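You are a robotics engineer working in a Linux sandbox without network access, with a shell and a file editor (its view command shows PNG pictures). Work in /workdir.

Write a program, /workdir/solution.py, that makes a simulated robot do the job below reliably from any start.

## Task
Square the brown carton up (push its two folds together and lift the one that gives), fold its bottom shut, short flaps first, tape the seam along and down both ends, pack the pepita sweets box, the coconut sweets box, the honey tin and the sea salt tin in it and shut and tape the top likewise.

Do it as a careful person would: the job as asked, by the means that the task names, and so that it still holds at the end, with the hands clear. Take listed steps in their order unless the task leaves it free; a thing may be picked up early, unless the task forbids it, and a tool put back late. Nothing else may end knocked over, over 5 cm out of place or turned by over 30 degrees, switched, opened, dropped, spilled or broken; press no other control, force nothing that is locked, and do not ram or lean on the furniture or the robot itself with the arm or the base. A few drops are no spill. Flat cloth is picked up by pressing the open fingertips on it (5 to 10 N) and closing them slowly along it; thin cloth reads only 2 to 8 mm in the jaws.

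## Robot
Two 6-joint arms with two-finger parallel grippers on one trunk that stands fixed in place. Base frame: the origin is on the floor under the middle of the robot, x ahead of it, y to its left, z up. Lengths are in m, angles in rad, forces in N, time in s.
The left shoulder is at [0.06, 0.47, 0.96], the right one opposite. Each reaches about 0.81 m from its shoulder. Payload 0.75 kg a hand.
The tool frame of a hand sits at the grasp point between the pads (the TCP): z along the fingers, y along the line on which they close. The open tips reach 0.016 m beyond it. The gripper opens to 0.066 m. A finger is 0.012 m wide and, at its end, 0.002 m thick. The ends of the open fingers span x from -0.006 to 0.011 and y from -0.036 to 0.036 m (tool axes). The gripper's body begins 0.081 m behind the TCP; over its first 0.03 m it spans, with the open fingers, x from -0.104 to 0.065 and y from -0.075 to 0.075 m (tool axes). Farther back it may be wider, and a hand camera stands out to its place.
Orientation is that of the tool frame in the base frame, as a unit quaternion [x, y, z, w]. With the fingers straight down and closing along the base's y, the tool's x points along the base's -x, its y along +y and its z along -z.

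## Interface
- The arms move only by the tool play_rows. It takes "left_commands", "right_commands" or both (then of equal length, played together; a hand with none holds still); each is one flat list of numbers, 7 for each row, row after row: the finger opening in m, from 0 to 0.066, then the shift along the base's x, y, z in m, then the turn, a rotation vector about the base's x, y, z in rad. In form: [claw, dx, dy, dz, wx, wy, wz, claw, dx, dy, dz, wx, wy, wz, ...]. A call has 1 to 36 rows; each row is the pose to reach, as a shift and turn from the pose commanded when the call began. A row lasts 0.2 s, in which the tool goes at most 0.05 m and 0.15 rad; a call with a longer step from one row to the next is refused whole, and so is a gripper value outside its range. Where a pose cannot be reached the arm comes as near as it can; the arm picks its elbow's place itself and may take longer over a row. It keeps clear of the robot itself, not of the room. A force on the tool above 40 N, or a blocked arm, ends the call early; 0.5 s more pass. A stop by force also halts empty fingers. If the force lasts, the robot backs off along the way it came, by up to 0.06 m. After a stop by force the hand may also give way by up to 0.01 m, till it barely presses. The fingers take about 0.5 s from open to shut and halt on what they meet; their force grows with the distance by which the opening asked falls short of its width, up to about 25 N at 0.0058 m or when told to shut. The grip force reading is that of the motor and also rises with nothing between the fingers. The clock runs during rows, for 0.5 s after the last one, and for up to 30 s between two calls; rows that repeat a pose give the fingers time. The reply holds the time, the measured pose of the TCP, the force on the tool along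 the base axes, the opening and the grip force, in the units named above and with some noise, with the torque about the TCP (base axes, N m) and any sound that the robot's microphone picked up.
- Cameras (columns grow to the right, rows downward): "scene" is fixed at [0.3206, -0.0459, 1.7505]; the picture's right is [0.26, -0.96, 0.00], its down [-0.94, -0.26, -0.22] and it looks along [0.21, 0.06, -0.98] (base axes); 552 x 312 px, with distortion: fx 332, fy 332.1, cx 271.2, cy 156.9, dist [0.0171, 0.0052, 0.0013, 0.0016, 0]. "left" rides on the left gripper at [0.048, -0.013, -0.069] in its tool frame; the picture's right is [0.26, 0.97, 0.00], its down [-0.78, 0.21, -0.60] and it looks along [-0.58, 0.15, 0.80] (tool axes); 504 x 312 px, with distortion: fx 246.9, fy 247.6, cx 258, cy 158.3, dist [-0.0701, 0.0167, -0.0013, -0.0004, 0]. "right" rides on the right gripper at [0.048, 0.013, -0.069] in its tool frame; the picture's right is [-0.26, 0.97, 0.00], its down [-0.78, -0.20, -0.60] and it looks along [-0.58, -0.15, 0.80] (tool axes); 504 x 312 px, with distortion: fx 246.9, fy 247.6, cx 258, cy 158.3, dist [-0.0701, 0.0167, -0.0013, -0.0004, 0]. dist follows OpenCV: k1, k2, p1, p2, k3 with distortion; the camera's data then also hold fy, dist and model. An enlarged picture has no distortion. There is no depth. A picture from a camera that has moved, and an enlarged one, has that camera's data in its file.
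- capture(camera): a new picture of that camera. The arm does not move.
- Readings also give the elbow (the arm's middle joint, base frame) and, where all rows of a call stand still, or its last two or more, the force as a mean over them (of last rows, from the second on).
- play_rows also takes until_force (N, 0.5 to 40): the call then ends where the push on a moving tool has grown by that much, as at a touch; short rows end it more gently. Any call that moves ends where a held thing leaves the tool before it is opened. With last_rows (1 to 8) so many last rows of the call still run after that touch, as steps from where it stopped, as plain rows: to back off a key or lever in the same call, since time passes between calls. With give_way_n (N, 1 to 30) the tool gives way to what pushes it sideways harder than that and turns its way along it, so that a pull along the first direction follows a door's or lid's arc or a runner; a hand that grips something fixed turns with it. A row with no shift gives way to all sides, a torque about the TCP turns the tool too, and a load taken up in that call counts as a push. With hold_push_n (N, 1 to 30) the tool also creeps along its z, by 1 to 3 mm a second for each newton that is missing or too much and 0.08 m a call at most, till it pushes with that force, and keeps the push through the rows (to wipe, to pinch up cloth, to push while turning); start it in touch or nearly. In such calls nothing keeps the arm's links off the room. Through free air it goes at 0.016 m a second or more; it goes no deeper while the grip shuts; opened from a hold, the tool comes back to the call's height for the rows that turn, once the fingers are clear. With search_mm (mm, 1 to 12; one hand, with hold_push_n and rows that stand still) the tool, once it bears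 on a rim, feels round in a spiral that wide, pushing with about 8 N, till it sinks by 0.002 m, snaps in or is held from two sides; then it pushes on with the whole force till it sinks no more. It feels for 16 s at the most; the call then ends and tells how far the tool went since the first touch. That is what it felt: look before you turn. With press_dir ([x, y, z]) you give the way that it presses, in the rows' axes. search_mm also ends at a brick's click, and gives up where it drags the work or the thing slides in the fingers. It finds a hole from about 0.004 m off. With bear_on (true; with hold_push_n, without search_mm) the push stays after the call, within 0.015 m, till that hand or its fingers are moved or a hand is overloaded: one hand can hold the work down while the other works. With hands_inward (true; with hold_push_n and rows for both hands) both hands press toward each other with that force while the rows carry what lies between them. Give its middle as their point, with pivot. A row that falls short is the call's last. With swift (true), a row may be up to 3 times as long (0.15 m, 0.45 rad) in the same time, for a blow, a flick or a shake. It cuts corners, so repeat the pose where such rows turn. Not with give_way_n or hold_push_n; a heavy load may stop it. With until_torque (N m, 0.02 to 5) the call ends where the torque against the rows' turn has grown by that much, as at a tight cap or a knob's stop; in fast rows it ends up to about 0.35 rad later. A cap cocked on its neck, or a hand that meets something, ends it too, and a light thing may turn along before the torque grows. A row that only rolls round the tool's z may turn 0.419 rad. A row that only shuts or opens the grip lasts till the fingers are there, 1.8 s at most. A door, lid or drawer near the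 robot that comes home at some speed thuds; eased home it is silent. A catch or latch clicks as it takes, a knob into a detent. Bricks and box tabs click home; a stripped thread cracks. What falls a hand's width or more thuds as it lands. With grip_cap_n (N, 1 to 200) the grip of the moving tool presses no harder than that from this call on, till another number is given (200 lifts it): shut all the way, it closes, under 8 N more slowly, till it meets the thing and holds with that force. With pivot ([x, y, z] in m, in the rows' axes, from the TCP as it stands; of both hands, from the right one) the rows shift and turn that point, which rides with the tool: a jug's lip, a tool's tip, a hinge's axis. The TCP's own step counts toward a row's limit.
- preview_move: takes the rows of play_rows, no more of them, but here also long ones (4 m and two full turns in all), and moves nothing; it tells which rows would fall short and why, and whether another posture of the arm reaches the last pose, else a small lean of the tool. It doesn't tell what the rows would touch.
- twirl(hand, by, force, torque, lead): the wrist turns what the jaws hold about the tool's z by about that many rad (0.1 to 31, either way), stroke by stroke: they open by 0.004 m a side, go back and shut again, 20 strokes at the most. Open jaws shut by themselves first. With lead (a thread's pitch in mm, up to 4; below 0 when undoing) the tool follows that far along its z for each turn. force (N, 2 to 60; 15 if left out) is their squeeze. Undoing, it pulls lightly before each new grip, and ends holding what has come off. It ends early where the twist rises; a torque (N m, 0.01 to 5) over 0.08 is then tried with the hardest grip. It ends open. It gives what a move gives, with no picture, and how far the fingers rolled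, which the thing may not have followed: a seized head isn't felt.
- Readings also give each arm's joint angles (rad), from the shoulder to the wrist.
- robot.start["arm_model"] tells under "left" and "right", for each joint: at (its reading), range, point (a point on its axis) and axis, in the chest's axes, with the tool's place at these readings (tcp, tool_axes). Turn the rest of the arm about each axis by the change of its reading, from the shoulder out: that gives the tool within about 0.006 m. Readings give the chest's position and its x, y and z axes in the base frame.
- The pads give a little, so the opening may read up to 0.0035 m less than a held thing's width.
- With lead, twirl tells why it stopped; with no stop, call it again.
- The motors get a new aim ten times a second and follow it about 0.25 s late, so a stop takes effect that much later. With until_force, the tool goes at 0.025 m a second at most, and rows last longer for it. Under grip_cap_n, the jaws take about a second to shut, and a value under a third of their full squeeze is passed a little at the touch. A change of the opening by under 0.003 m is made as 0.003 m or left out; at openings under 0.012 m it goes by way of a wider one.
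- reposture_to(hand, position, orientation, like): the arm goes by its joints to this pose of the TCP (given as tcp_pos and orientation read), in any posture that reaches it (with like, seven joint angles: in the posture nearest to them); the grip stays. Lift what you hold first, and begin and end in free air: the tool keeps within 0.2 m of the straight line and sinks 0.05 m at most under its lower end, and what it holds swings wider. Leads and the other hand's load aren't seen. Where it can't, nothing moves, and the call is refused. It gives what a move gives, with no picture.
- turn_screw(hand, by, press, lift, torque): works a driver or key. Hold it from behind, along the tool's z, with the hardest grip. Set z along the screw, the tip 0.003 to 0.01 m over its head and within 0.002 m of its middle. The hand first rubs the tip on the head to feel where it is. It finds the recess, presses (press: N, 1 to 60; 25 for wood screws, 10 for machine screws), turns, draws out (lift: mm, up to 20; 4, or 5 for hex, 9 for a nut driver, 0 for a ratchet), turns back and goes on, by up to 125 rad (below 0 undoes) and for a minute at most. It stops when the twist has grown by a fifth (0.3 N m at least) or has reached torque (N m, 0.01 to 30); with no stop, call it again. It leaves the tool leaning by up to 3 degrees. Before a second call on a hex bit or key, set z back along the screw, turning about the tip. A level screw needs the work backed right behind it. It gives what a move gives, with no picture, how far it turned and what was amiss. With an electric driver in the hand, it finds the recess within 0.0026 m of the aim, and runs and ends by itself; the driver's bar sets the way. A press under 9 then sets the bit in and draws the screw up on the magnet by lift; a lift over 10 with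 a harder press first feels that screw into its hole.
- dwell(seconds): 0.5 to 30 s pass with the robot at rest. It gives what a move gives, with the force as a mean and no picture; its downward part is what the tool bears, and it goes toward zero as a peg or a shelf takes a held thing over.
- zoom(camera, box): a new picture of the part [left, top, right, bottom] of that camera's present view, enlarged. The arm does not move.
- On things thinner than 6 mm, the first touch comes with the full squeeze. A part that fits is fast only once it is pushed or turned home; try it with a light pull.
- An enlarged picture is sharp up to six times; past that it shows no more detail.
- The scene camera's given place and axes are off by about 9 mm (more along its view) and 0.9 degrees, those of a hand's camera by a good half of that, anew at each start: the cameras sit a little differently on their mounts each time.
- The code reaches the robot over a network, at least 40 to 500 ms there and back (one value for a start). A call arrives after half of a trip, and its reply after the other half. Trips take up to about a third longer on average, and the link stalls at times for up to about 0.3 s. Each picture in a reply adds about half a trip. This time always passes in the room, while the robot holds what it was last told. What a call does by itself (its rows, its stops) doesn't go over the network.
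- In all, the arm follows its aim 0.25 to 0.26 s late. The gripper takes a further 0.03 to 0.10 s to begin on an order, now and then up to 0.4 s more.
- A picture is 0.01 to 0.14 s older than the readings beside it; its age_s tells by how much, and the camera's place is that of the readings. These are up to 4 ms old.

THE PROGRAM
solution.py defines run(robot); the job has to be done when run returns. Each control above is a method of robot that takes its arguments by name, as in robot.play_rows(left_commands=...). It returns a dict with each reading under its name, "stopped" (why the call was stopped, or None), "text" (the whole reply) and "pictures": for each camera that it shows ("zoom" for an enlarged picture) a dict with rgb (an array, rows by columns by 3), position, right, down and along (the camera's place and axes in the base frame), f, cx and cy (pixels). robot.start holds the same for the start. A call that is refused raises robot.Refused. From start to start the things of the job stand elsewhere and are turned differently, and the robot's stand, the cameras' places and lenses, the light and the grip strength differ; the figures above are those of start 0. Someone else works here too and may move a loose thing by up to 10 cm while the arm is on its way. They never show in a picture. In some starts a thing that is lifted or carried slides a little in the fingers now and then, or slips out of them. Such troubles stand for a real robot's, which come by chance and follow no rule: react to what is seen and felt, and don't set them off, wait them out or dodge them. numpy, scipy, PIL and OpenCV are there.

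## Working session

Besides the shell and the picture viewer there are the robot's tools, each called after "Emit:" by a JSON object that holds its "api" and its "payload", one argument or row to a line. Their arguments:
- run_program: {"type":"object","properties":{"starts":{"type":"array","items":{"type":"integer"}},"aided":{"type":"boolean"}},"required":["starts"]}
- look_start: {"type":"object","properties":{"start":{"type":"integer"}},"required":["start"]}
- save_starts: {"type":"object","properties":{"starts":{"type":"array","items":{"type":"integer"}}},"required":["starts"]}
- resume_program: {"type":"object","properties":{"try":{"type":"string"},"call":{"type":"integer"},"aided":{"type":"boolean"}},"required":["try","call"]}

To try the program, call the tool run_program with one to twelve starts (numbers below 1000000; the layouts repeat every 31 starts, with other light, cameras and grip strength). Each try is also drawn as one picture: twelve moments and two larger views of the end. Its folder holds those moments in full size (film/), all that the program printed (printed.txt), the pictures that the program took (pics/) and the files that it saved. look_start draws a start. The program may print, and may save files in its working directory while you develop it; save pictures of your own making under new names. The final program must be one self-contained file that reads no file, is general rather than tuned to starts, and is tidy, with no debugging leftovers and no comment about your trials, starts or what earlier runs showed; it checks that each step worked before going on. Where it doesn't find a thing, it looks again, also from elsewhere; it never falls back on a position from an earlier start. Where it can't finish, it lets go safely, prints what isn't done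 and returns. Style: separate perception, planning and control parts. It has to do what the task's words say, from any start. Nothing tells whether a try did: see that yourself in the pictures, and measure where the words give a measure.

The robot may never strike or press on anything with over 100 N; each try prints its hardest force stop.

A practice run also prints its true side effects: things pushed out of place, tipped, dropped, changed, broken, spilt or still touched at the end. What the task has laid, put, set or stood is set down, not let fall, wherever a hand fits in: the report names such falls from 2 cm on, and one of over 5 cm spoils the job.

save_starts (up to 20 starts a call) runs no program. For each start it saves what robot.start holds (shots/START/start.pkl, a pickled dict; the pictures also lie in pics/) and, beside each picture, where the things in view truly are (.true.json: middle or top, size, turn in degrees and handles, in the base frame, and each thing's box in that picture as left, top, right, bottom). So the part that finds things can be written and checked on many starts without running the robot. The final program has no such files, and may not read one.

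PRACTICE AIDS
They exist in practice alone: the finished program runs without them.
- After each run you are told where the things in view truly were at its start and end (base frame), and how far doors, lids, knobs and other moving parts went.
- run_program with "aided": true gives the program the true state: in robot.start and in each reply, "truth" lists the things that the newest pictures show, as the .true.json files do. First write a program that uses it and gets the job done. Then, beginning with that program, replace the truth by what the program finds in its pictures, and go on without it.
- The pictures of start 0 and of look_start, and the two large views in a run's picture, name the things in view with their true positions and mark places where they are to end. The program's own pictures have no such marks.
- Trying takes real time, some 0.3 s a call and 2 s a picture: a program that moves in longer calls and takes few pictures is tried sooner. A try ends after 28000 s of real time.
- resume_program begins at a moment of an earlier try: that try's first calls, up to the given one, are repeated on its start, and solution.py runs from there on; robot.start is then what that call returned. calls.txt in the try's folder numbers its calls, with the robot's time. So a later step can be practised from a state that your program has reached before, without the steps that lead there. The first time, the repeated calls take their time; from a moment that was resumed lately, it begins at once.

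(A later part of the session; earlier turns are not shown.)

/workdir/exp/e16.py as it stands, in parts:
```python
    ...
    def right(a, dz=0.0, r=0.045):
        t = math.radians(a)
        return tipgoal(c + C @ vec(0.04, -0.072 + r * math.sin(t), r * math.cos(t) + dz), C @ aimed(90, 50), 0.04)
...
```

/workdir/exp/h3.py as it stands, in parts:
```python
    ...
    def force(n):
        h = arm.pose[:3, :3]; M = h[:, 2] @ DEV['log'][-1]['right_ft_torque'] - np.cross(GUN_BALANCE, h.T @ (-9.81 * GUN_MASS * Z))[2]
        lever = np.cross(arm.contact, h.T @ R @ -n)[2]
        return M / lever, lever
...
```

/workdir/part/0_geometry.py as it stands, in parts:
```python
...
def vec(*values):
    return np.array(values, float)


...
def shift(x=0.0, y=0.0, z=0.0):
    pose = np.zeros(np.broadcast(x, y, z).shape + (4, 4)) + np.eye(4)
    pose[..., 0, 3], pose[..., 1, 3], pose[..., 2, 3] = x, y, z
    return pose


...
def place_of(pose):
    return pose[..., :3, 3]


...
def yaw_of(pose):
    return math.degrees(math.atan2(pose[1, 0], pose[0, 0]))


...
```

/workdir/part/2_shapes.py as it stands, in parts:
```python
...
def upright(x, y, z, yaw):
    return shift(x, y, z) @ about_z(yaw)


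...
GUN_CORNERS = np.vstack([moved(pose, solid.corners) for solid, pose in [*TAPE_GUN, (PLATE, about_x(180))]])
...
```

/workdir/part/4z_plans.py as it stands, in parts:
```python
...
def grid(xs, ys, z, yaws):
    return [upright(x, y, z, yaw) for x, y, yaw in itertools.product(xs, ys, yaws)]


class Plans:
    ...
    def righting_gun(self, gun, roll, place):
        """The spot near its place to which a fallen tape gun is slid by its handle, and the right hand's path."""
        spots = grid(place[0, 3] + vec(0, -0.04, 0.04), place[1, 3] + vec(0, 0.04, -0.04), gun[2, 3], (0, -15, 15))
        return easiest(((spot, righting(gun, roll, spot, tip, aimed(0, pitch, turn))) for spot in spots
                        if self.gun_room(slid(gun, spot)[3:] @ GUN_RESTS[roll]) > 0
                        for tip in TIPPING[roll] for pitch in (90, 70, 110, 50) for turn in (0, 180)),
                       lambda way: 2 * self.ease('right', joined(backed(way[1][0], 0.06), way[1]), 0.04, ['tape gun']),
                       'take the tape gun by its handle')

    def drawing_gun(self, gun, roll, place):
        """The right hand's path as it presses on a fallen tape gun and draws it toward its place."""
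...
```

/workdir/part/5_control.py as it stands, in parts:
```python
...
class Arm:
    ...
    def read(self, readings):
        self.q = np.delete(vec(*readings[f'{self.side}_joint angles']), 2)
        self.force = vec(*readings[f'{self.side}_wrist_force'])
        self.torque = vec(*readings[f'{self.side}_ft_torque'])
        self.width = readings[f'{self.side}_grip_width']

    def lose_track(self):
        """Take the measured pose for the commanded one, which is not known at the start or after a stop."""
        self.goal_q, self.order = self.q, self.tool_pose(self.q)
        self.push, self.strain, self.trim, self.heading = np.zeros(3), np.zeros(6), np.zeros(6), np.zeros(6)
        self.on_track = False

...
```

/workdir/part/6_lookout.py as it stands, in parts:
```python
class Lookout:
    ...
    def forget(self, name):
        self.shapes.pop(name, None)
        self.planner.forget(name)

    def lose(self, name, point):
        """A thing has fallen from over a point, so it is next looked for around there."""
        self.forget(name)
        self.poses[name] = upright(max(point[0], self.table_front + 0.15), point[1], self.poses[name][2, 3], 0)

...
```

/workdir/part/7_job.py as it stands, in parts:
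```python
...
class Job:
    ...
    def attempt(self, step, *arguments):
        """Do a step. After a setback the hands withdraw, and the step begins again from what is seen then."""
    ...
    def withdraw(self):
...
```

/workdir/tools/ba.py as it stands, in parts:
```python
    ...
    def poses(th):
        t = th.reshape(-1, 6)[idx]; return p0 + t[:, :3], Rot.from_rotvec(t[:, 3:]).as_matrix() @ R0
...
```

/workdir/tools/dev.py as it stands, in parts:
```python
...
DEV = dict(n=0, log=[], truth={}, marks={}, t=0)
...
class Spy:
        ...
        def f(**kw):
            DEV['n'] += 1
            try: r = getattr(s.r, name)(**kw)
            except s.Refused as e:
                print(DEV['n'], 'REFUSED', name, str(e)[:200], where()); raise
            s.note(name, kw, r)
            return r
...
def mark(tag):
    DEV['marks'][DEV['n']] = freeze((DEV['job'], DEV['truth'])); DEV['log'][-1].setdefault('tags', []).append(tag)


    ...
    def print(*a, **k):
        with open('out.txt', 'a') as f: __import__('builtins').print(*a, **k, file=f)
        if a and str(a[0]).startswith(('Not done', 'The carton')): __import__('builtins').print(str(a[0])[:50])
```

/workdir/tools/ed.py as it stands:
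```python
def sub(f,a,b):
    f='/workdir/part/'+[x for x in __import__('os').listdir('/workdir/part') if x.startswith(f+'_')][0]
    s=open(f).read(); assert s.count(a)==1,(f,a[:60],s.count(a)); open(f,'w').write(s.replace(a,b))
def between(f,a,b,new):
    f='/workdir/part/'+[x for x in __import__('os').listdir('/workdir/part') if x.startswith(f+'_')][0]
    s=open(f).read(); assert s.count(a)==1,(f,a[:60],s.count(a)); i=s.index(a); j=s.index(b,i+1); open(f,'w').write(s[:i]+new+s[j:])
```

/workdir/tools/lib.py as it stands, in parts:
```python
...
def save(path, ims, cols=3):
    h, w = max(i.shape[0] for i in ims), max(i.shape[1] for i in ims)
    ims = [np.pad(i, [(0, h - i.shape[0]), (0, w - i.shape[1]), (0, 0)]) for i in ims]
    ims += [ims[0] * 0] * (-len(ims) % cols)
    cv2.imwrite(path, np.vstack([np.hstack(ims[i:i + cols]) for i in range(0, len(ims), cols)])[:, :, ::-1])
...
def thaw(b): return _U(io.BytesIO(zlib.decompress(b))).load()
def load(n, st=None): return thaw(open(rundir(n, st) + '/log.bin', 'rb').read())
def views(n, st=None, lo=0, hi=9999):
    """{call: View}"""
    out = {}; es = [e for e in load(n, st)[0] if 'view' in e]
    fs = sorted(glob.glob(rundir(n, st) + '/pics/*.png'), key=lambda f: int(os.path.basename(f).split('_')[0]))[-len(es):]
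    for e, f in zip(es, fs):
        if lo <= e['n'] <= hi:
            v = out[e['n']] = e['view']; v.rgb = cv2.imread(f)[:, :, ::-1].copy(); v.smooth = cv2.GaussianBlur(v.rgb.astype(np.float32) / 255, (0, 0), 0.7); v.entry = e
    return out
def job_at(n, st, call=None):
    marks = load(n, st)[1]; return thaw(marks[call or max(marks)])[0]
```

```bash
cd /workdir; cat runs/084_start9/out.txt | tail -30 | cut -c1-260; sed -n 445,460p runs/084_start9/calls.txt | cut -c1-160; cat tools/lib.py
```

```text
860 t1221 pack the pep carton [ 0.565 -0.296  0.784] yaw 13.2 sk -2 fl [ 0 -1  2  0] | true [ 0.542 -0.231  0.782] 12.0 LW=88
f17 f20 f29 m37 m33 904 t1275 moved carton [ 0.531 -0.101  0.784] yaw -18.4 sk -3 fl [ 0 -1  1  1] | true [ 0.549 -0.037  0.782] -19.0 LW=88
m36 928 t1307 creased carton [ 0.531 -0.101  0.784] yaw -18.4 sk -2 fl [44 -1  1  1] | true [ 0.549 -0.037  0.782] -19.0 LW=88 RTF=43
m37 952 t1334 creased carton [ 0.53  -0.1    0.784] yaw -18.5 sk -3 fl [44 -1 44  0] | true [ 0.548 -0.036  0.782] -19.0 LTF=42 LW=88 RTF=43
966 SETBACK stopped in row 2 (right hand): the held thing left the tool; the commanded pose is now the measured one attempt:1976>seal:2371>fold_short_flaps:2190>nip_near_flap:2173>grip
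967 SETBACK stopped in row 1 (right hand): the held thing left the tool; the commanded pose is now the measured one attempt:1976>seal:2371>fold_short_flaps:2190>nip_near_flap:2173>grip
969 nipped 0.0180 LTF=139 LW=88 RTF=43 [ 0 -1 -1] [0 2 1] [-2  1  1] [-3  7  6]
m35 979 t1374 nipped carton [ 0.529 -0.098  0.784] yaw -19.5 sk -3 fl [44 -1 86  1] | true [ 0.548 -0.034  0.782] -20.0 LTF=80 LW=88 RTF=43
1022 locked FTF=84 RTF=95 [-2  1  6] [2 0 4] [0 0 1] [-7  8 -3]
1042 held FTF=88 [ 0  0 13] [ 0 -2  3] [ 0  0 -1] [-3  3 -3]
m36 f9 f13 f32 1058 SETBACK no room or reach to take up the tape gun attempt:1976>seal:2374>tape_seam:2239>use_gun:2255>hoisting_spot>easiest
Setback: no room or reach to take up the tape gun
m35/28 1078 locked KTF=53 FTF=89 [-2  2  4] [3 0 1] [ 0 -1 -1] [ 1  1 -1]
1092 held FTF=86 [ 0  0 14] [-2 -2  4] [-1  0 -2] [-1  2 -2]
m39 f17 f34 1104 SETBACK no room or reach to take up the tape gun attempt:1976>seal:2374>tape_seam:2239>use_gun:2255>hoisting_spot>easiest
Setback: no room or reach to take up the tape gun
m37/31 1124 locked KTF=53 FTF=88 [0 2 4] [3 3 0] [-1 -1  0] [ 2  2 -2]
1141 held FTF=87 [ 0  0 14] [ 0 -1  3] [ 0  0 -2] [-1  2 -3]
m40 f20 f29 f29 1157 SETBACK no room or reach to take up the tape gun attempt:1976>seal:2374>tape_seam:2239>use_gun:2255>hoisting_spot>easiest
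Setback: no room or reach to take up the tape gun
m37/30 1177 locked KTF=53 FTF=88 [-2  2  4] [3 2 1] [-1  0  0] [1 1 1]
1196 held FTF=86 [-2  0 13] [-2 -1  3] [0 0 0] [-3  3 -3]
m37 f19 f17 f25 1212 SETBACK the tape gun is not to be seen attempt:1976>seal:2374>tape_seam:2239>use_gun:2254>find_gun:2045>find
Setback: the tape gun is not to be seen
m38/29 1232 locked KTF=53 FTF=88 [0 3 5] [2 1 1] [-1  0 -1] [-1  1  0]
1251 held FTF=87 [ 1 -1 12] [1 0 3] [ 1  0 -2] [-3  2 -2]
m36 f32 f34 1263 SETBACK no room or reach to take up the tape gun attempt:1976>seal:2374>tape_seam:2239>use_gun:2255>hoisting_spot>easiest
Setback: no room or reach to take up the tape gun
Not done: shut and tape its top; put the tape gun back
calls 1271 t 1788.5
445 622.8 s play_rows
446 623.6 s play_rows
447 625.5 s play_rows
448 628.4 s play_rows
449 629.6 s play_rows
450 637.4 s play_rows
451 640.1 s play_rows
452 643.9 s play_rows
453 644.8 s play_rows
454 648.5 s play_rows
455 649.3 s play_rows
456 653.0 s play_rows
457 653.9 s reposture_to
458 655.4 s play_rows
459 656.7 s play_rows
460 656.8 s capture
import glob, json, pickle, os, sys, time
for _f in sorted(glob.glob('/workdir/part/*.py')):
    exec(compile(open(_f).read(), _f, 'exec'))
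np.set_printoptions(precision=4, suppress=True, linewidth=200)
def rundir(n, st=None): return glob.glob('/workdir/runs/%03d_%s' % (n, '*' if st is None else 'start%d' % st))[0]
def save(path, ims, cols=3):
    h, w = max(i.shape[0] for i in ims), max(i.shape[1] for i in ims)
    ims = [np.pad(i, [(0, h - i.shape[0]), (0, w - i.shape[1]), (0, 0)]) for i in ims]
    ims += [ims[0] * 0] * (-len(ims) % cols)
    cv2.imwrite(path, np.vstack([np.hstack(ims[i:i + cols]) for i in range(0, len(ims), cols)])[:, :, ::-1])
def overlay(view, shape, im=None, k=1):
    im = cv2.resize(view.rgb, None, fx=k, fy=k, interpolation=cv2.INTER_CUBIC) if im is None else im
    used, _, ev = edge_evidence(shape, view, 0.006)
    P = np.vstack([moved(p, s.edges[:, 0]) for s, p in shape])[used]
    for (u, v), e in zip((view.pixels(P) + 0.5) * k - 0.5, ev[:, 25:36].max(1, initial=0)):
        cv2.circle(im, (int(u * 16), int(v * 16)), 12, (0, 255, 255) if e > 0.25 else (255, 0, 255), -1, cv2.LINE_AA, 4)
    return im
import io, zlib
class _U(pickle.Unpickler):
    def persistent_load(self, k): return globals().get(k)
def thaw(b): return _U(io.BytesIO(zlib.decompress(b))).load()
def load(n, st=None): return thaw(open(rundir(n, st) + '/log.bin', 'rb').read())
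def views(n, st=None, lo=0, hi=9999):
    """{call: View}"""
    out = {}; es = [e for e in load(n, st)[0] if 'view' in e]
    fs = sorted(glob.glob(rundir(n, st) + '/pics/*.png'), key=lambda f: int(os.path.basename(f).split('_')[0]))[-len(es):]
    for e, f in zip(es, fs):
        if lo <= e['n'] <= hi:
            v = out[e['n']] = e['view']; v.rgb = cv2.imread(f)[:, :, ::-1].copy(); v.smooth = cv2.GaussianBlur(v.rgb.astype(np.float32) / 255, (0, 0), 0.7); v.entry = e
    return out
def job_at(n, st, call=None):
    marks = load(n, st)[1]; return thaw(marks[call or max(marks)])[0]
```

```bash
cd /workdir; grep -n "Slip\|left the tool\|hoisted" runs/084_start9/out.txt | cut -c1-200; cat > /tmp/a.py <<'E'
exec(open('/workdir/tools/lib.py').read())
log, marks = load(84, 9)
print(sorted(marks))
for e in log:
    if 446 <= e['n'] <= 460: print(e['n'], e['name'], e['where'][-110:], e.get('stopped'), [(t['name'], t.get('centre'), t.get('yaw')) for t in e.get('truth', []) if 'gun' in t['name']])
m = max(k for k in marks if k <= 452)
job = thaw(marks[m])[0]
print(m, place_of(job.gun_home), yaw_of(job.gun_home), place_of(job.lookout.poses['tape gun']), job.right.load, job.right.opening)
E
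python3 /tmp/a.py; grep -n "TIPPING" -A28 part/4_strokes.py | head -60; grep -n "GUN_RESTS" -B12 -A12 part/2_shapes.py | head -80
```

```text
10:254 SETBACK stopped in row 2 (right hand): the held thing left the tool; the commanded pose is now the measured one attempt:1976>seal:2371>fold_short_flaps:2190>nip_near_flap:2173>grip
16:m44 f57 slide 0 -0 flat 24.0 [sw3.0 -1 [0 1 0]] [sw3.5 -1 [0 0 1]] 4.6/14 4.8/16r 4.6/16r | [sw6.2 -1 [ 4  0 -1]] 8.2/6r 8.6/8r 8.5/9r | 8.1/10 9.1/12r 8.3/12r 8.2/12r | [sw4.9 -0 [7 1 0]] 4.4/-9r 
33:f78 667 SETBACK stopped in row 6 (left hand): the held thing left the tool; the commanded pose is now the measured one attempt:1976>pack:2420>hand_over:2395>move
34:Setback: stopped in row 6 (left hand): the held thing left the tool; the commanded pose is now the measured one
35:m40 f74 696 SETBACK stopped in row 6 (left hand): the held thing left the tool; the commanded pose is now the measured one attempt:1976>pack:2420>hand_over:2395>move
36:Setback: stopped in row 6 (left hand): the held thing left the tool; the commanded pose is now the measured one
37:m41 f76 727 SETBACK stopped in row 12 (left hand): the held thing left the tool; the commanded pose is now the measured one attempt:1976>pack:2420>hand_over:2395>move
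38:Setback: stopped in row 12 (left hand): the held thing left the tool; the commanded pose is now the measured one
50:966 SETBACK stopped in row 2 (right hand): the held thing left the tool; the commanded pose is now the measured one attempt:1976>seal:2371>fold_short_flaps:2190>nip_near_flap:2173>grip
51:967 SETBACK stopped in row 1 (right hand): the held thing left the tool; the commanded pose is now the measured one attempt:1976>seal:2371>fold_short_flaps:2190>nip_near_flap:2173>grip
[83, 100, 124, 150, 174, 197, 220, 243, 266, 287, 339, 367, 483, 510, 531, 575, 589, 633, 647, 786, 800, 845, 860, 904, 928, 952, 979, 1035, 1087, 1136, 1189, 1244, 1271]
446 play_rows attempt:1976>seal:2374>tape_seam:2239>use_gun:2270>lay_tape:2300>cut>press>move None [('red tape gun', [0.363, -0.073, 0.988], -5.0)]
447 play_rows attempt:1976>seal:2374>tape_seam:2239>use_gun:2270>lay_tape:2301>fly>move None [('red tape gun', [0.346, -0.071, 0.982], -1.0)]
448 play_rows attempt:1976>seal:2374>tape_seam:2239>use_gun:2270>lay_tape:2301>fly>move None [('red tape gun', [0.342, -0.072, 1.093], -1.0)]
449 play_rows attempt:1976>seal:2374>tape_seam:2239>use_gun:2276>move None [('red tape gun', [0.342, -0.072, 1.094], -1.0)]
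450 play_rows attempt:1976>seal:2374>tape_seam:2239>use_gun:2277>put_gun_down:2281>bear_gun:2315>move None [('red tape gun', [0.537, -0.582, 0.973], 0.0)]
451 play_rows attempt:1976>seal:2374>tape_seam:2239>use_gun:2277>put_gun_down:2281>bear_gun:2315>move None [('red tape gun', [0.618, -0.663, 0.869], 39.0)]
452 play_rows attempt:1976>seal:2374>tape_seam:2239>use_gun:2277>put_gun_down:2282>bear_gun:2315>move stopped in row 13 (right hand): the held thing left the tool; the commanded pose is now the measured one [('red tape gun', [0.587, -0.525, 0.757], 69.0)]
453 play_rows attempt:1976>seal:2374>tape_seam:2243>withdraw:1989>move None [('red tape gun', [0.587, -0.525, 0.757], 69.0)]
454 play_rows attempt:1976>seal:2374>tape_seam:2243>withdraw:1991>go>travel None [('red tape gun', [0.587, -0.525, 0.757], 69.0)]
455 play_rows attempt:1976>seal:2374>tape_seam:2243>withdraw:1989>move None [('red tape gun', [0.587, -0.525, 0.757], 69.0)]
456 play_rows attempt:1976>seal:2374>tape_seam:2243>withdraw:1991>go>travel None []
457 reposture_to attempt:1976>seal:2374>tape_seam:2243>withdraw:1991>go>travel>swing None []
458 play_rows attempt:1976>seal:2374>tape_seam:2245>find_gun:2045>find>views_of>hand_view>go>travel None [('red tape gun', [0.587, -0.525, 0.757], 69.0)]
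459 play_rows attempt:1976>seal:2374>tape_seam:2245>find_gun:2045>find>views_of>hand_view None [('red tape gun', [0.587, -0.525, 0.757], 69.0)]
460 capture attempt:1976>seal:2374>tape_seam:2245>find_gun:2045>find>views_of>hand_view>view None [('red tape gun', [0.587, -0.525, 0.757], 69.0)]
367 [ 0.6089 -0.5555  0.7594] 12.211654709529535 [ 0.5703 -0.664   0.7594] [(6, 0.5, array([-0.065,  0.013, -0.027]))] 0
176:TIPPING = {0: [0], 90: [-50, -42], 180: [82, 75], 270: [50, 42]}
177-
178-
179-def righting(gun, roll, spot, tip, hand):
180-    """A hand's path as it holds the handle of a tape gun in one of its rests, slides it to a spot and tips it."""
181-    rest = GUN_RESTS[roll]
182-    hold = inverse(rest) @ at(place_of(rest @ IN_FINGERS) - vec(0.015, 0, 0.012)) @ hand
183-    return joined(slid(gun, spot) @ rest, spot @ grounded(about_x(np.linspace(0, tip, 7)) @ rest)) @ hold
184-
185-
186-def roller_at(x, z, pitch):
187-    """The tape gun's pose in the carton's frame, its roller at x along the seam and z over the shut face."""
188-    y = np.interp(x, (-0.11, -0.09), (0.004, 0))      # on the near wall the roller is forced to the right
189-    return shift(x, y, z + HALF_HIGH + 0.003) @ about_y(pitch) @ about_x(90) @ inverse(ROLLER)
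190-
191-
192-def tape_legs(flatter=0):
193-    """The legs of the tape gun's stroke, with the roller's places as for roller_at.
194-
195-    A gun that is held flatter bears harder on the near wall, but asks more of the arm's reach.
196-    """
197-    upper, middle, lower = 34 - flatter * vec(1, 0.7, 0.3)
198-    return {'beside': [(0.06, 0.035, 72)],
199-            'to the far wall': [(0.13, 0.03, 56), (0.131, -0.02, 68), (0.126, -0.054, 80), (0.121, -0.054, 80)],
200-            'up': [(0.113, -0.054, 81), (0.113, -0.034, 76), (0.113, -0.013, 68)],
201-            'to the top': [(0.122, -0.009, 67), (0.12, 0.009, 64), (0.109, 0.023, 58), (0.08, 0.026, 44),
202-                           (0.08, 0.02, 44)],
203-            'over': [(x, 0.012, 44) for x in (0.08, 0.048, 0.015)],
204-            'along': [(x, 0.012, 42) for x in (0.015, -0.02, -0.052, -0.084)],
253-            (cylinder(0.053, -0.024, 0.024, 'tape'), shift(0.038, 0.0095))]
254-
255-PLATE = Solid([(-0.028, 0.027), (-0.028, -0.025), (0.07, -0.034), (0.147, 0.041), (0.141, 0.05)], 0.026, 0.029, 'steel')
256-GUN_CORNERS = np.vstack([moved(pose, solid.corners) for solid, pose in [*TAPE_GUN, (PLATE, about_x(180))]])
257-
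258-
259-def grounded(gun):
260-    """The tape gun's poses raised or lowered till it touches the table, from a frame as high as the flat gun's."""
261-    return shift(z=-GUN_HALF_THICK - moved(gun, GUN_CORNERS)[..., 2].min(-1)) @ gun
262-
263-
264-# A fallen tape gun may rest on its plate, its belly, its hub or its back: each by its roll about the handle.
265:GUN_RESTS = {roll: grounded(about_y(pitch) @ about_x(roll)) for roll, pitch in ((0, 0), (90, -6.7), (180, 0), (270, -21.6))}
266-
267-
268-def resting_gun(roll):
269-    """The tape gun's shape as it is seen from above in one of its rests."""
270-    overturned = [(PLATE, about_x(180))] + [(solid, own @ about_x(180)) for solid, own in TAPE_GUN[1:]]
271:    return placed({0: TAPE_GUN, 180: overturned}.get(roll, overturned[:2] + TAPE_GUN), GUN_RESTS[roll])
272-
273-
274-IN_FINGERS = shift(-0.045, -0.018)
275-
276-
277-def given_way(swivel, tilt, *slide):
278-    """How the tape gun's pose changes as it gives in the fingers."""
279-    return IN_FINGERS @ shift(*slide) @ about_y(swivel) @ about_z(tilt) @ inverse(IN_FINGERS)
280-
281-
282-def covered(row_sums, pixels):
283-    """The sum of an image over the pixels' convex hull, from the image's running sums along its rows."""
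```

```bash
cd /workdir; cat > /tmp/a.py <<'E'
exec(open('/workdir/tools/lib.py').read())
import time
job = job_at(84, 9, 483)
place = job_at(84, 9, 100).lookout.poses['tape gun']
print(place_of(place), yaw_of(place))
pl = job.plans
rng = np.random.default_rng(0)
job.lookout.forget('tape gun')
z = place[2,3]
for roll in (180, 0, 90, 270):
    res = []
    for k in range(10):
        x, y, yaw = (0.587, -0.525, 69) if k == 0 else (rng.uniform(0.35, 0.7), rng.uniform(-0.75, -0.35), rng.uniform(0, 360))
        g = upright(x, y, z, yaw); t = time.time()
        try:
            spot, path = pl.righting_gun(g, roll, place); r = 'R'
        except Setback:
            try: pl.drawing_gun(g, roll, place); r = 'D'
            except Setback: r = '-'
        res.append('%s(%.2f %.2f %d %.0fs)' % (r, x, y, yaw, time.time() - t))
    print(roll, *res)
E
python3 /tmp/a.py
```

```text
[ 0.569  -0.6646  0.7594] 12.087164837105378
180 R(0.59 -0.53 69 0s) R(0.57 -0.64 14 0s) -(0.36 -0.42 328 0s) R(0.56 -0.46 195 0s) R(0.68 -0.42 0 0s) D(0.65 -0.74 262 0s) D(0.41 -0.40 194 0s) R(0.45 -0.58 10 0s) -(0.39 -0.48 232 0s) R(0.57 -0.60 358 0s)
0 R(0.59 -0.53 69 0s) D(0.69 -0.48 234 0s) R(0.59 -0.59 48 0s) R(0.60 -0.54 111 0s) R(0.52 -0.39 336 0s) R(0.48 -0.52 115 0s) R(0.56 -0.61 140 0s) D(0.66 -0.66 224 0s) D(0.38 -0.42 283 0s) R(0.43 -0.40 21 0s)
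90 R(0.59 -0.53 69 0s) D(0.47 -0.69 162 0s) R(0.63 -0.66 18 0s) R(0.49 -0.67 32 0s) R(0.55 -0.63 241 0s) R(0.42 -0.37 131 0s) D(0.39 -0.50 333 0s) R(0.50 -0.37 179 0s) R(0.50 -0.50 358 0s) D(0.68 -0.57 272 0s)
270 R(0.59 -0.53 69 0s) R(0.52 -0.54 282 0s) R(0.50 -0.46 256 0s) D(0.68 -0.70 262 0s) R(0.67 -0.36 5 0s) R(0.65 -0.36 344 0s) D(0.40 -0.36 320 0s) R(0.64 -0.56 83 1s) R(0.63 -0.38 95 0s) R(0.54 -0.57 335 0s)
```

```bash
cd /workdir; cat > exp/r1.py <<'E'


def gun_truth(tag):
    t = DEV['truth']['red tape gun']; print('\n', DEV['n'], tag, 'true', t['centre'], t['yaw'], t.get('size'), 'F', DEV['job'].right.force.round(), 'w', DEV['job'].right.width)


def main(job):
    for arm in job.rig.arms.values():
        arm.read(DEV['robot'].start); arm.lose_track()
    job.gun_place = upright(0.569, -0.6646, 0.7594, 12.1)
    job.gun_fallen = True
    job.lookout.lose('tape gun', place_of(job.right.pose))
    job.withdraw()
    fetch = job.fetch_gun
    def told(gun, roll):
        gun_truth('before'); out = fetch(gun, roll); gun_truth('after'); return out
    Job.fetch_gun = lambda self, gun, roll, f=Job.fetch_gun: (gun_truth('before'), f(self, gun, roll), gun_truth('after'))[1]
    print(job.attempt(job.find_gun)); gun_truth('end'); mark('righted')
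    job.withdraw()
    print(job.attempt(job.put_gun_back)); gun_truth('home')
    job.withdraw()
E
tools/mk exp/r1.py 84/9:452
```

```text
(no output)
```

Emit:
{"api": "resume_program", "payload": {
  "try": "084_start9",
  "call": 452,
  "aided": true
}}

```text
start 9: the program ran to its end; ended at 1344 s after 293 calls; force stops 0; side effects: none; picture: runs/087_start9/film.png
truly, at the start (base frame, m): pepita sweets box middle [0.494, 0.118, 0.753], turned 83.0 degrees; brown carton inside top [0.504, -0.182, 0.803], turned -85.0 degrees; coconut sweets box middle [0.596, 0.217, 0.758], turned 91.0 degrees; honey tin middle [0.59, 0.112, 0.759], turned 87.0 degrees; sea salt tin middle [0.5, 0.223, 0.759], turned 87.0 degrees; brown carton left bottom flap middle [0.464, -0.155, 0.738], turned to 0.0 degrees (shut 90.0, open 0.0); brown carton front bottom flap middle [0.462, -0.185, 0.732], turned to 0.0 degrees (shut 90.0, open 0.0); brown carton left wall middle [0.546, -0.148, 0.738], turned to 2.0 degrees (shut 90.0, open 0.0); brown carton back bottom flap middle [0.474, -0.325, 0.741], turned to 0.0 degrees (shut 90.0, open 0.0); brown carton back wall middle [0.56, -0.318, 0.741], turned to 178.0 degrees (shut 90.0, open 0.0); brown carton left top flap middle [0.628, -0.142, 0.738], turned to 0.0 degrees (shut 90.0, open 0.0); brown carton front top flap middle [0.634, -0.171, 0.732], turned to 0.0 degrees (shut 90.0, open 0.0)
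truly, at the end (base frame, m): brown carton middle [0.541, -0.035, 0.851], turned 169.0 degrees; pepita sweets box middle [0.494, 0.118, 0.753], turned 83.0 degrees; brown carton inside top [0.527, -0.106, 0.896], turned 169.0 degrees; coconut sweets box middle [0.596, 0.217, 0.758], turned 91.0 degrees; honey tin middle [0.59, 0.112, 0.759], turned 87.0 degrees; sea salt tin middle [0.5, 0.223, 0.759], turned 87.0 degrees; brown carton back bottom flap middle [0.514, -0.14, 0.902], turned to 90.3 degrees (shut 90.0, open 0.0); brown carton back wall middle [0.507, -0.175, 0.851], turned to 92.4 degrees (shut 90.0, open 0.0); brown carton right bottom flap middle [0.459, -0.093, 0.897], turned to 92.2 degrees (shut 90.0, open 0.0); red tape gun middle [0.481, -0.666, 0.771], turned -1.0 degrees
truly, parts that move: brown carton left bottom flap turns from 90 (shut) to 0 (open) degrees: 0 at the start, -0.1 to 98.5 on the way, 89.9 at the end; brown carton front bottom flap turns from 90 (shut) to 0 (open) degrees: 0 at the start, -3.6 to 90.4 on the way, 89.3 at the end; brown carton left wall turns from 90 (shut) to 0 (open) degrees: 2 at the start, 2 to 135 on the way, 87.6 at the end; brown carton back bottom flap turns from 90 (shut) to 0 (open) degrees: 0 at the start, -0.5 to 90.4 on the way, 90.3 at the end; brown carton back wall turns from 90 (shut) to 0 (open) degrees: 178 at the start, 45 to 178 on the way, 92.4 at the end; brown carton left top flap turns from 90 (shut) to 0 (open) degrees: 0 at the start, 0 to 0 on the way, 0 at the end; brown carton front top flap turns from 90 (shut) to 0 (open) degrees: 0 at the start, -0.6 to 3.1 on the way, 0.5 at the end; brown carton back top flap turns from 90 (shut) to 0 (open) degrees: 0 at the start, -0.6 to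 2.7 on the way, 0.3 at the end
```

```bash
cd /workdir; cut -c1-220 runs/087_start9/out.txt | head -90
```

```text
fallen 180 [ 0.592 -0.522  0.759] 69 ['0.15', '0.26', '0.42', '0.22']
fallen 180 [ 0.591 -0.524  0.759] 69 ['0.19', '0.23', '0.39', '0.21']

 466 before true [0.587, -0.525, 0.757] 69.0 [0.307, 0.125, 0.058] F [-0.  0.  0.] w 0.0657

 481 after true [0.556, -0.684, 0.791] 4.0 [0.307, 0.125, 0.058] F [-1.  2.  0.] w 0.0518
fallen 270 [ 0.487 -0.656  0.759] -10 ['0.26', '0.20', '0.23', '0.29']
fallen 270 [ 0.486 -0.661  0.759] -1 ['0.24', '0.30', '0.16', '0.33']

 489 before true [0.481, -0.666, 0.771] -1.0 [0.307, 0.125, 0.058] F [-2.  0. -2.] w 0.0657
498 SETBACK the right hand has missed the tape gun attempt:2051>find_gun:2130>fetch_gun:2139>grasp:2088
Setback: the right hand has missed the tape gun
fallen 90 [ 0.489 -0.66   0.759] -0 ['0.15', '0.27', '0.15', '0.16']
fallen 270 [ 0.487 -0.663  0.759] 1 ['0.26', '0.23', '0.15', '0.33']

 510 before true [0.481, -0.666, 0.771] -1.0 [0.307, 0.125, 0.058] F [-3.  0. -2.] w 0.0657
520 SETBACK the right hand has missed the tape gun attempt:2051>find_gun:2130>fetch_gun:2139>grasp:2088
Setback: the right hand has missed the tape gun
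fallen 0 [ 0.488 -0.653  0.759] -13 ['0.31', '0.24', '0.21', '0.23']
fallen 270 [ 0.486 -0.661  0.759] -4 ['0.28', '0.23', '0.18', '0.28']
fallen 270 [ 0.487 -0.662  0.759] -1 ['0.27', '0.23', '0.19', '0.32']
fallen 270 [ 0.487 -0.662  0.759] 1 ['0.30', '0.23', '0.15', '0.30']
fallen 270 [ 0.487 -0.662  0.759] -0 ['0.27', '0.24', '0.13', '0.33']
fallen 270 [ 0.486 -0.662  0.759] -3 ['0.28', '0.25', '0.19', '0.32']

 548 before true [0.481, -0.666, 0.771] -1.0 [0.307, 0.125, 0.058] F [ 2. -1.  0.] w 0.066
554 SETBACK the right hand has missed the tape gun attempt:2051>find_gun:2130>fetch_gun:2139>grasp:2088
Setback: the right hand has missed the tape gun
fallen 270 [ 0.487 -0.661  0.759] -5 ['0.29', '0.23', '0.23', '0.30']
fallen 270 [ 0.486 -0.662  0.759] -2 ['0.27', '0.23', '0.18', '0.28']
fallen 270 [ 0.487 -0.662  0.759] -1 ['0.27', '0.20', '0.17', '0.34']
fallen 270 [ 0.486 -0.662  0.759] -2 ['0.26', '0.25', '0.19', '0.33']

 574 before true [0.481, -0.666, 0.771] -1.0 [0.307, 0.125, 0.058] F [ 1. -1.  0.] w 0.066
585 SETBACK the right hand has missed the tape gun attempt:2051>find_gun:2130>fetch_gun:2139>grasp:2088
Setback: the right hand has missed the tape gun
fallen 270 [ 0.487 -0.661  0.759] -0 ['0.16', '0.31', '0.14', '0.34']
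fallen 270 [ 0.486 -0.662  0.759] -1 ['0.25', '0.27', '0.17', '0.31']

 597 before true [0.481, -0.666, 0.771] -1.0 [0.307, 0.125, 0.058] F [-2.  0. -1.] w 0.066
607 SETBACK the right hand has missed the tape gun attempt:2051>find_gun:2130>fetch_gun:2139>grasp:2088
Setback: the right hand has missed the tape gun
False

 611 end true [0.481, -0.666, 0.771] -1.0 [0.307, 0.125, 0.058] F [ 1. -0. -1.] w 0.0
fallen 90 [ 0.323 -0.651  0.759] 174 ['0.26', '0.27', '0.12', '0.15']
fallen 180 [ 0.324 -0.587  0.759] 155 ['0.17', '0.16', '0.19', '0.17']
fallen 270 [ 0.487 -0.661  0.759] -2 ['0.26', '0.30', '0.13', '0.31']
fallen 270 [ 0.486 -0.662  0.759] -3 ['0.26', '0.26', '0.17', '0.31']

 631 before true [0.481, -0.666, 0.771] -1.0 [0.307, 0.125, 0.058] F [-1.  1. -1.] w 0.066
638 SETBACK the right hand has missed the tape gun attempt:2051>put_gun_back:2408>find_gun:2130>fetch_gun:2139>grasp:2088
Setback: the right hand has missed the tape gun
fallen 270 [ 0.487 -0.661  0.759] -1 ['0.25', '0.26', '0.13', '0.30']
fallen 270 [ 0.486 -0.662  0.759] 1 ['0.25', '0.25', '0.14', '0.31']

 650 before true [0.481, -0.666, 0.771] -1.0 [0.307, 0.125, 0.058] F [-0.  0.  0.] w 0.066
661 SETBACK the right hand has missed the tape gun attempt:2051>put_gun_back:2408>find_gun:2130>fetch_gun:2139>grasp:2088
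Setback: the right hand has missed the tape gun
fallen 90 [ 0.487 -0.659  0.759] -1 ['0.27', '0.27', '0.15', '0.22']
fallen 270 [ 0.486 -0.661  0.759] -2 ['0.24', '0.27', '0.18', '0.30']

 673 before true [0.481, -0.666, 0.771] -1.0 [0.307, 0.125, 0.058] F [ 2. -1.  2.] w 0.066
683 SETBACK the right hand has missed the tape gun attempt:2051>put_gun_back:2408>find_gun:2130>fetch_gun:2139>grasp:2088
Setback: the right hand has missed the tape gun
fallen 90 [ 0.488 -0.66   0.759] -0 ['0.26', '0.29', '0.14', '0.28']
fallen 270 [ 0.486 -0.662  0.759] -2 ['0.27', '0.24', '0.17', '0.29']
fallen 270 [ 0.487 -0.655  0.759] -9 ['0.26', '0.17', '0.13', '0.29']
fallen 270 [ 0.486 -0.661  0.759] 1 ['0.24', '0.24', '0.16', '0.34']

 703 before true [0.481, -0.666, 0.771] -1.0 [0.307, 0.125, 0.058] F [ 2. -2. -0.] w 0.066
713 SETBACK the right hand has missed the tape gun attempt:2051>put_gun_back:2408>find_gun:2130>fetch_gun:2139>grasp:2088
Setback: the right hand has missed the tape gun
fallen 0 [ 0.487 -0.645  0.759] -15 ['0.27', '0.25', '0.15', '0.22']
fallen 270 [ 0.486 -0.661  0.759] -5 ['0.28', '0.23', '0.17', '0.30']

 725 before true [0.481, -0.666, 0.771] -1.0 [0.307, 0.125, 0.058] F [-1. -0.  2.] w 0.0657
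737 SETBACK the right hand has missed the tape gun attempt:2051>put_gun_back:2408>find_gun:2130>fetch_gun:2139>grasp:2088
Setback: the right hand has missed the tape gun
False

 741 home true [0.481, -0.666, 0.771] -1.0 [0.307, 0.125, 0.058] F [ 0.  0. -0.] w 0.0
calls 745 t 1343.8
```

```bash
cd /workdir; cat > /tmp/a.py <<'E'
exec(open('/workdir/tools/lib.py').read())
V = views(87, 9, 460, 512)
print([(n, v.camera if hasattr(v,'camera') else '', v.rgb.shape) for n, v in V.items()])
save('/tmp/v.png', [v.rgb for v in V.values()][:12], 3)
log, marks = load(87, 9)
for e in log:
    if 474 <= e['n'] <= 500: print(e['n'], e['name'], e['where'][-50:], e.get('heard'), [(t.get('centre'), t.get('yaw')) for t in e.get('truth', []) if 'gun' in t['name']], e.get('right_grip_width'), e.get('right_wrist_force'))
E
python3 /tmp/a.py
```

```text
[(461, 'right', (312, 504, 3)), (462, 'scene', (315, 552, 3)), (465, 'right', (312, 504, 3)), (466, 'scene', (315, 552, 3)), (471, 'right', (312, 504, 3)), (472, 'scene', (315, 552, 3)), (484, 'right', (312, 504, 3)), (485, 'scene', (315, 552, 3)), (488, 'right', (312, 504, 3)), (489, 'scene', (315, 552, 3)), (495, 'right', (312, 504, 3)), (496, 'scene', (315, 552, 3)), (505, 'right', (312, 504, 3)), (506, 'scene', (315, 552, 3)), (509, 'right', (312, 504, 3)), (510, 'scene', (315, 552, 3))]
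474 play_rows 051>find_gun:2130>fetch_gun:2139>grasp:2083>settle None [([0.587, -0.525, 0.757], 69.0)] 0.0518 [0.1, -0.2, 0.7]
475 play_rows 051>find_gun:2130>fetch_gun:2139>grasp:2083>settle None [([0.587, -0.525, 0.757], 69.0)] 0.0518 [0.6, -0.5, 0.6]
476 play_rows 051>find_gun:2130>fetch_gun:2139>grasp:2083>settle None [([0.587, -0.525, 0.757], 69.0)] 0.0518 [-2.4, 1.1, 1.5]
477 play_rows :2051>find_gun:2130>fetch_gun:2139>grasp:2086>grip None [([0.586, -0.525, 0.757], 67.0)] 0.022 [-2.6, 1.6, 1.4]
478 play_rows attempt:2051>find_gun:2130>fetch_gun:2140>move None [([0.564, -0.672, 0.791], -2.0)] 0.0217 [-1.3, 0.1, 0.2]
479 play_rows attempt:2051>find_gun:2130>fetch_gun:2140>move None [([0.566, -0.673, 0.795], -3.0)] 0.0217 [-2.9, 0.7, 0.2]
480 play_rows 2051>find_gun:2130>fetch_gun:2141>let_go:2091>grip None [([0.559, -0.68, 0.789], -4.0)] 0.0518 [-1.7, 1.3, 2.1]
481 play_rows 2051>find_gun:2130>fetch_gun:2141>let_go:2092>move None [([0.556, -0.684, 0.791], 4.0)] 0.0518 [-1.0, 1.5, 0.1]
482 play_rows :2126>find_fallen_gun>views_of>hand_view>go>travel None [] 0.0518 [0.9, 0.6, 1.6]
483 play_rows 1>find_gun:2126>find_fallen_gun>views_of>hand_view None [] 0.0657 [0.8, -0.8, 0.8]
484 capture d_gun:2126>find_fallen_gun>views_of>hand_view>view None [] None None
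485 zoom _gun:2126>find_fallen_gun>views_of>scene_view>view None [] None None
486 play_rows :2126>find_fallen_gun>views_of>hand_view>go>travel None [([0.481, -0.666, 0.771], -1.0)] 0.0657 [-1.5, 0.7, -1.8]
487 play_rows 1>find_gun:2126>find_fallen_gun>views_of>hand_view None [([0.481, -0.666, 0.771], -1.0)] 0.0657 [-2.2, 0.1, -2.0]
488 capture d_gun:2126>find_fallen_gun>views_of>hand_view>view None [([0.481, -0.666, 0.771], -1.0)] None None
489 zoom _gun:2126>find_fallen_gun>views_of>scene_view>view None [([0.481, -0.666, 0.771], -1.0)] None None
490 play_rows >fetch_gun:2139>grasp:2078>approach:2074>go>travel None [([0.481, -0.666, 0.771], -1.0)] 0.0518 [-0.3, -0.8, 1.5]
491 play_rows :2051>find_gun:2130>fetch_gun:2139>grasp:2079>move None [([0.481, -0.666, 0.771], -1.0)] 0.0518 [-1.0, 0.6, 0.8]
492 play_rows 051>find_gun:2130>fetch_gun:2139>grasp:2080>settle None [([0.481, -0.666, 0.771], -1.0)] 0.0518 [-0.8, 1.6, 1.4]
493 play_rows 051>find_gun:2130>fetch_gun:2139>grasp:2080>settle None [([0.481, -0.666, 0.771], -1.0)] 0.0518 [-1.3, 0.4, -0.7]
494 play_rows 051>find_gun:2130>fetch_gun:2139>grasp:2080>settle None [([0.481, -0.666, 0.771], -1.0)] 0.0518 [1.3, -0.8, -0.7]
495 capture nd_gun:2130>fetch_gun:2139>grasp:2081>confirm>view None [([0.481, -0.666, 0.771], -1.0)] None None
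496 zoom >fetch_gun:2139>grasp:2081>confirm>scene_view>view None [([0.481, -0.666, 0.771], -1.0)] None None
497 play_rows :2051>find_gun:2130>fetch_gun:2139>grasp:2082>move None [([0.481, -0.666, 0.771], -1.0)] 0.0518 [-1.3, -0.1, 2.0]
498 play_rows :2051>find_gun:2130>fetch_gun:2139>grasp:2086>grip None [([0.481, -0.666, 0.771], -1.0)] 0.0 [-0.4, 0.5, 1.3]
499 play_rows attempt:2055>withdraw:2064>move None [([0.481, -0.666, 0.771], -1.0)] 0.0 [-0.4, 1.2, 1.3]
500 play_rows attempt:2055>withdraw:2066>go>travel None [([0.481, -0.666, 0.771], -1.0)] 0.0 [-2.2, 0.9, 0.7]
```

View /tmp/v.png

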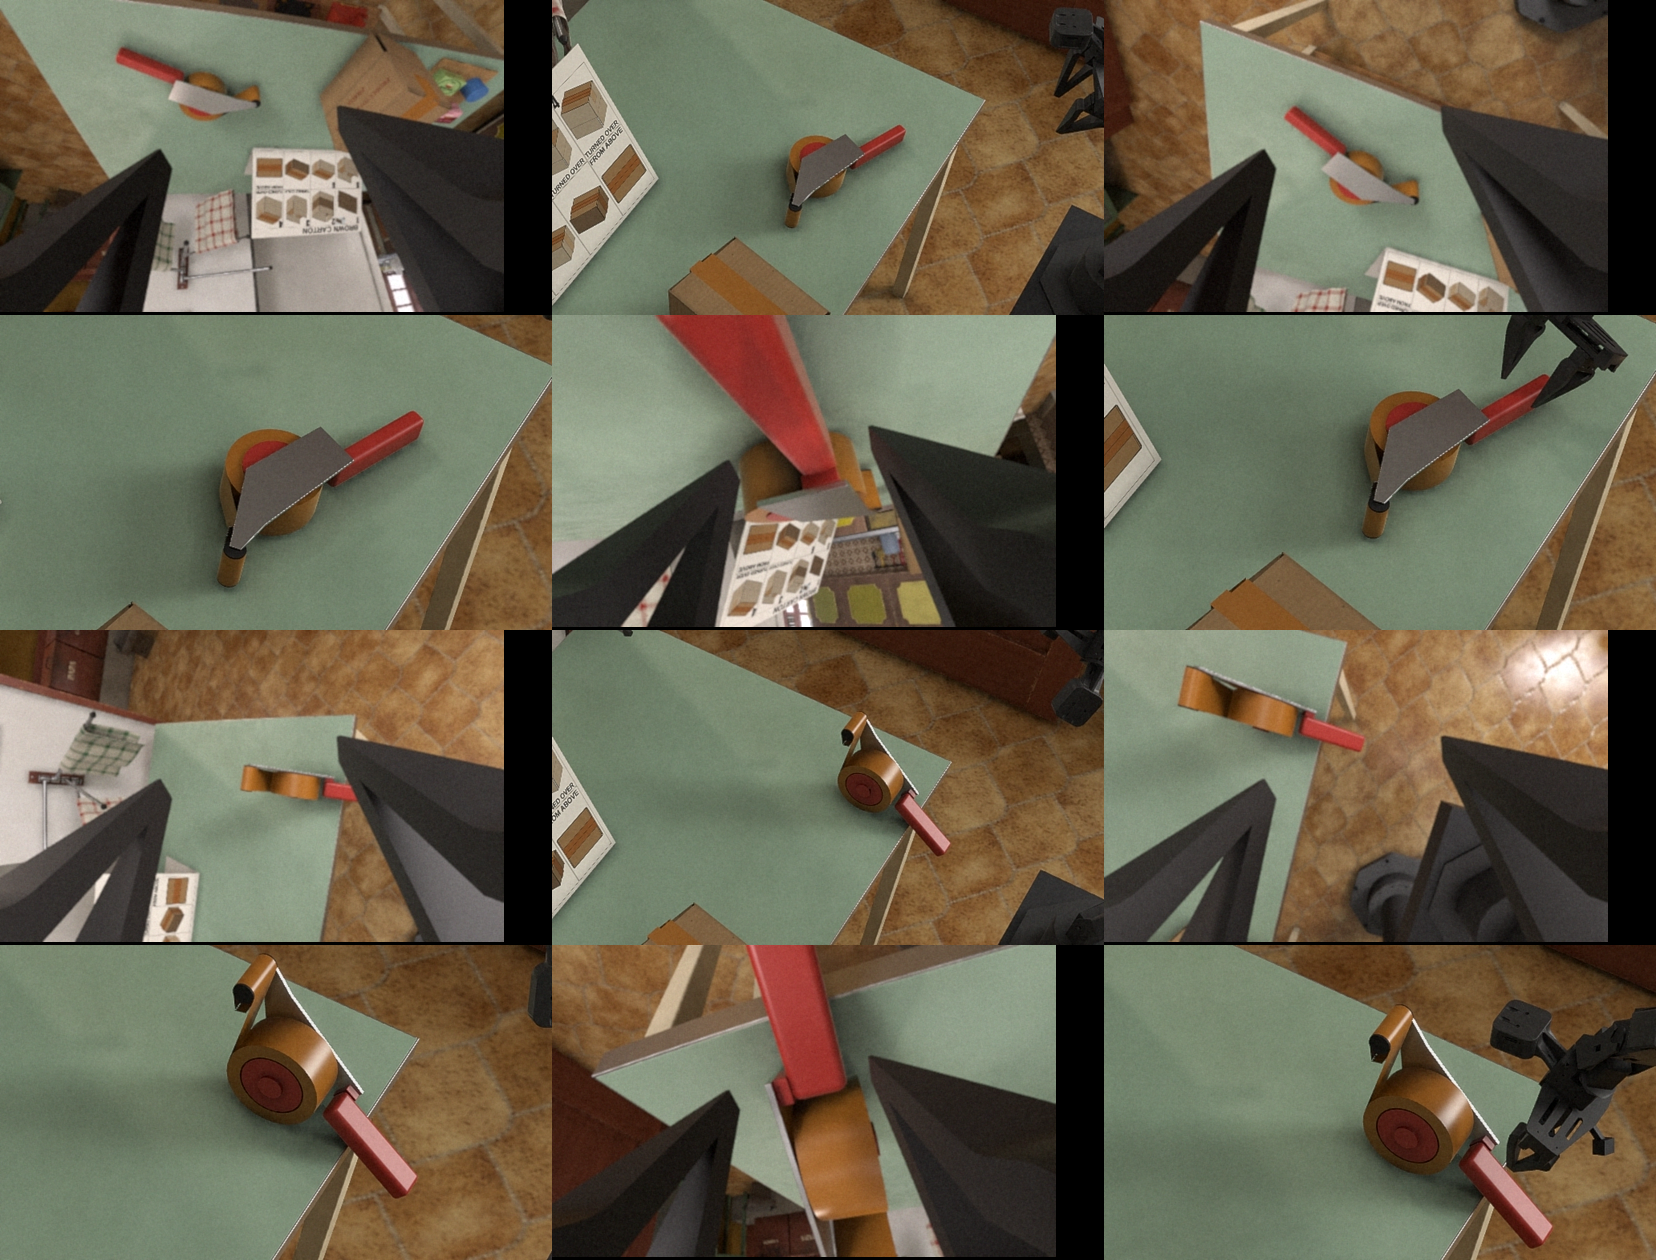

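```bash
cd /workdir; cat > /tmp/e.py <<'E'
exec(open('/workdir/tools/ed.py').read())
sub('4z', '''        """The spot near its place to which a fallen tape gun is slid by its handle, and the right hand's path."""
        spots = grid(place[0, 3] + vec(0, -0.04, 0.04), place[1, 3] + vec(0, 0.04, -0.04), gun[2, 3], (0, -15, 15))
''', '''        """The spot near its place to which a fallen tape gun is slid by its handle, and the right hand's path.

        A gun that is tipped rolls back until its handle touches down, for which that has to be over the table.
        """
        x = max(place[0, 3], self.table_front + 0.25 * bool(roll))
        spots = grid(x + vec(0, -0.03, 0.03), place[1, 3] + vec(0, 0.04, -0.04, 0.08), gun[2, 3], (0, -15, 15))
''')
E
python3 /tmp/e.py; cat > /tmp/a.py <<'E'
exec(open('/workdir/tools/lib.py').read())
job = job_at(84, 9, 483)
place = job_at(84, 9, 100).lookout.poses['tape gun']
pl = job.plans; print(pl.table_front)
job.lookout.forget('tape gun')
spot, path = pl.righting_gun(upright(0.591, -0.524, place[2,3], 69), 180, place); print(place_of(spot), yaw_of(spot))
spot, path = pl.righting_gun(spot @ shift(-0.04), 270, place); print(place_of(spot), yaw_of(spot))
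print(GUN_CORNERS.min(0), GUN_CORNERS.max(0))
E
python3 /tmp/a.py; sed -i 's/print(job.attempt(job.find_gun))/job.find_gun()/; s/print(job.attempt(job.put_gun_back))/job.put_gun_back()/' exp/r1.py; tools/mk exp/r1.py 84/9:452
```

```text
0.43000000000000027
[ 0.68   -0.5846  0.7594] -14.999999999999998
[ 0.68   -0.6646  0.7594] -14.999999999999998
[-0.149  -0.0625 -0.029 ] [0.1535 0.0627 0.026 ]
```

Emit:
{"api": "resume_program", "payload": {
  "try": "084_start9",
  "call": 452,
  "aided": true
}}

```text
start 9: the program ran to its end; ended at 860 s after 107 calls; force stops 0; side effects: none; picture: runs/088_start9/film.png
truly, at the start (base frame, m): pepita sweets box middle [0.494, 0.118, 0.753], turned 83.0 degrees; brown carton inside top [0.504, -0.182, 0.803], turned -85.0 degrees; coconut sweets box middle [0.596, 0.217, 0.758], turned 91.0 degrees; honey tin middle [0.59, 0.112, 0.759], turned 87.0 degrees; sea salt tin middle [0.5, 0.223, 0.759], turned 87.0 degrees; brown carton left bottom flap middle [0.464, -0.155, 0.738], turned to 0.0 degrees (shut 90.0, open 0.0); brown carton front bottom flap middle [0.462, -0.185, 0.732], turned to 0.0 degrees (shut 90.0, open 0.0); brown carton left wall middle [0.546, -0.148, 0.738], turned to 2.0 degrees (shut 90.0, open 0.0); brown carton back bottom flap middle [0.474, -0.325, 0.741], turned to 0.0 degrees (shut 90.0, open 0.0); brown carton back wall middle [0.56, -0.318, 0.741], turned to 178.0 degrees (shut 90.0, open 0.0); brown carton left top flap middle [0.628, -0.142, 0.738], turned to 0.0 degrees (shut 90.0, open 0.0); brown carton front top flap middle [0.634, -0.171, 0.732], turned to 0.0 degrees (shut 90.0, open 0.0)
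truly, at the end (base frame, m): brown carton middle [0.541, -0.035, 0.851], turned 169.0 degrees; pepita sweets box middle [0.494, 0.118, 0.753], turned 83.0 degrees; brown carton inside top [0.527, -0.106, 0.896], turned 169.0 degrees; coconut sweets box middle [0.596, 0.217, 0.758], turned 91.0 degrees; honey tin middle [0.59, 0.112, 0.759], turned 87.0 degrees; sea salt tin middle [0.5, 0.223, 0.759], turned 87.0 degrees; brown carton back bottom flap middle [0.514, -0.14, 0.902], turned to 90.3 degrees (shut 90.0, open 0.0); brown carton back wall middle [0.507, -0.175, 0.851], turned to 92.4 degrees (shut 90.0, open 0.0); brown carton right bottom flap middle [0.459, -0.093, 0.897], turned to 92.2 degrees (shut 90.0, open 0.0)
truly, parts that move: brown carton left bottom flap turns from 90 (shut) to 0 (open) degrees: 0 at the start, 0 to 89.9 on the way, 89.9 at the end; brown carton front bottom flap turns from 90 (shut) to 0 (open) degrees: 0 at the start, 0 to 89.3 on the way, 89.3 at the end; brown carton left wall turns from 90 (shut) to 0 (open) degrees: 2 at the start, 2 to 87.6 on the way, 87.6 at the end; brown carton back bottom flap turns from 90 (shut) to 0 (open) degrees: 0 at the start, 0 to 90.3 on the way, 90.3 at the end; brown carton back wall turns from 90 (shut) to 0 (open) degrees: 178 at the start, 92.4 to 178 on the way, 92.4 at the end; brown carton left top flap turns from 90 (shut) to 0 (open) degrees: 0 at the start, 0 to 0 on the way, 0 at the end; brown carton front top flap turns from 90 (shut) to 0 (open) degrees: 0 at the start, 0 to 0.5 on the way, 0.5 at the end; brown carton right bottom flap turns from 90 (shut) to 0 (open) degrees: 92.2 at the start, 92.2 to 92.2 on the way, 92.2 at the end
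```

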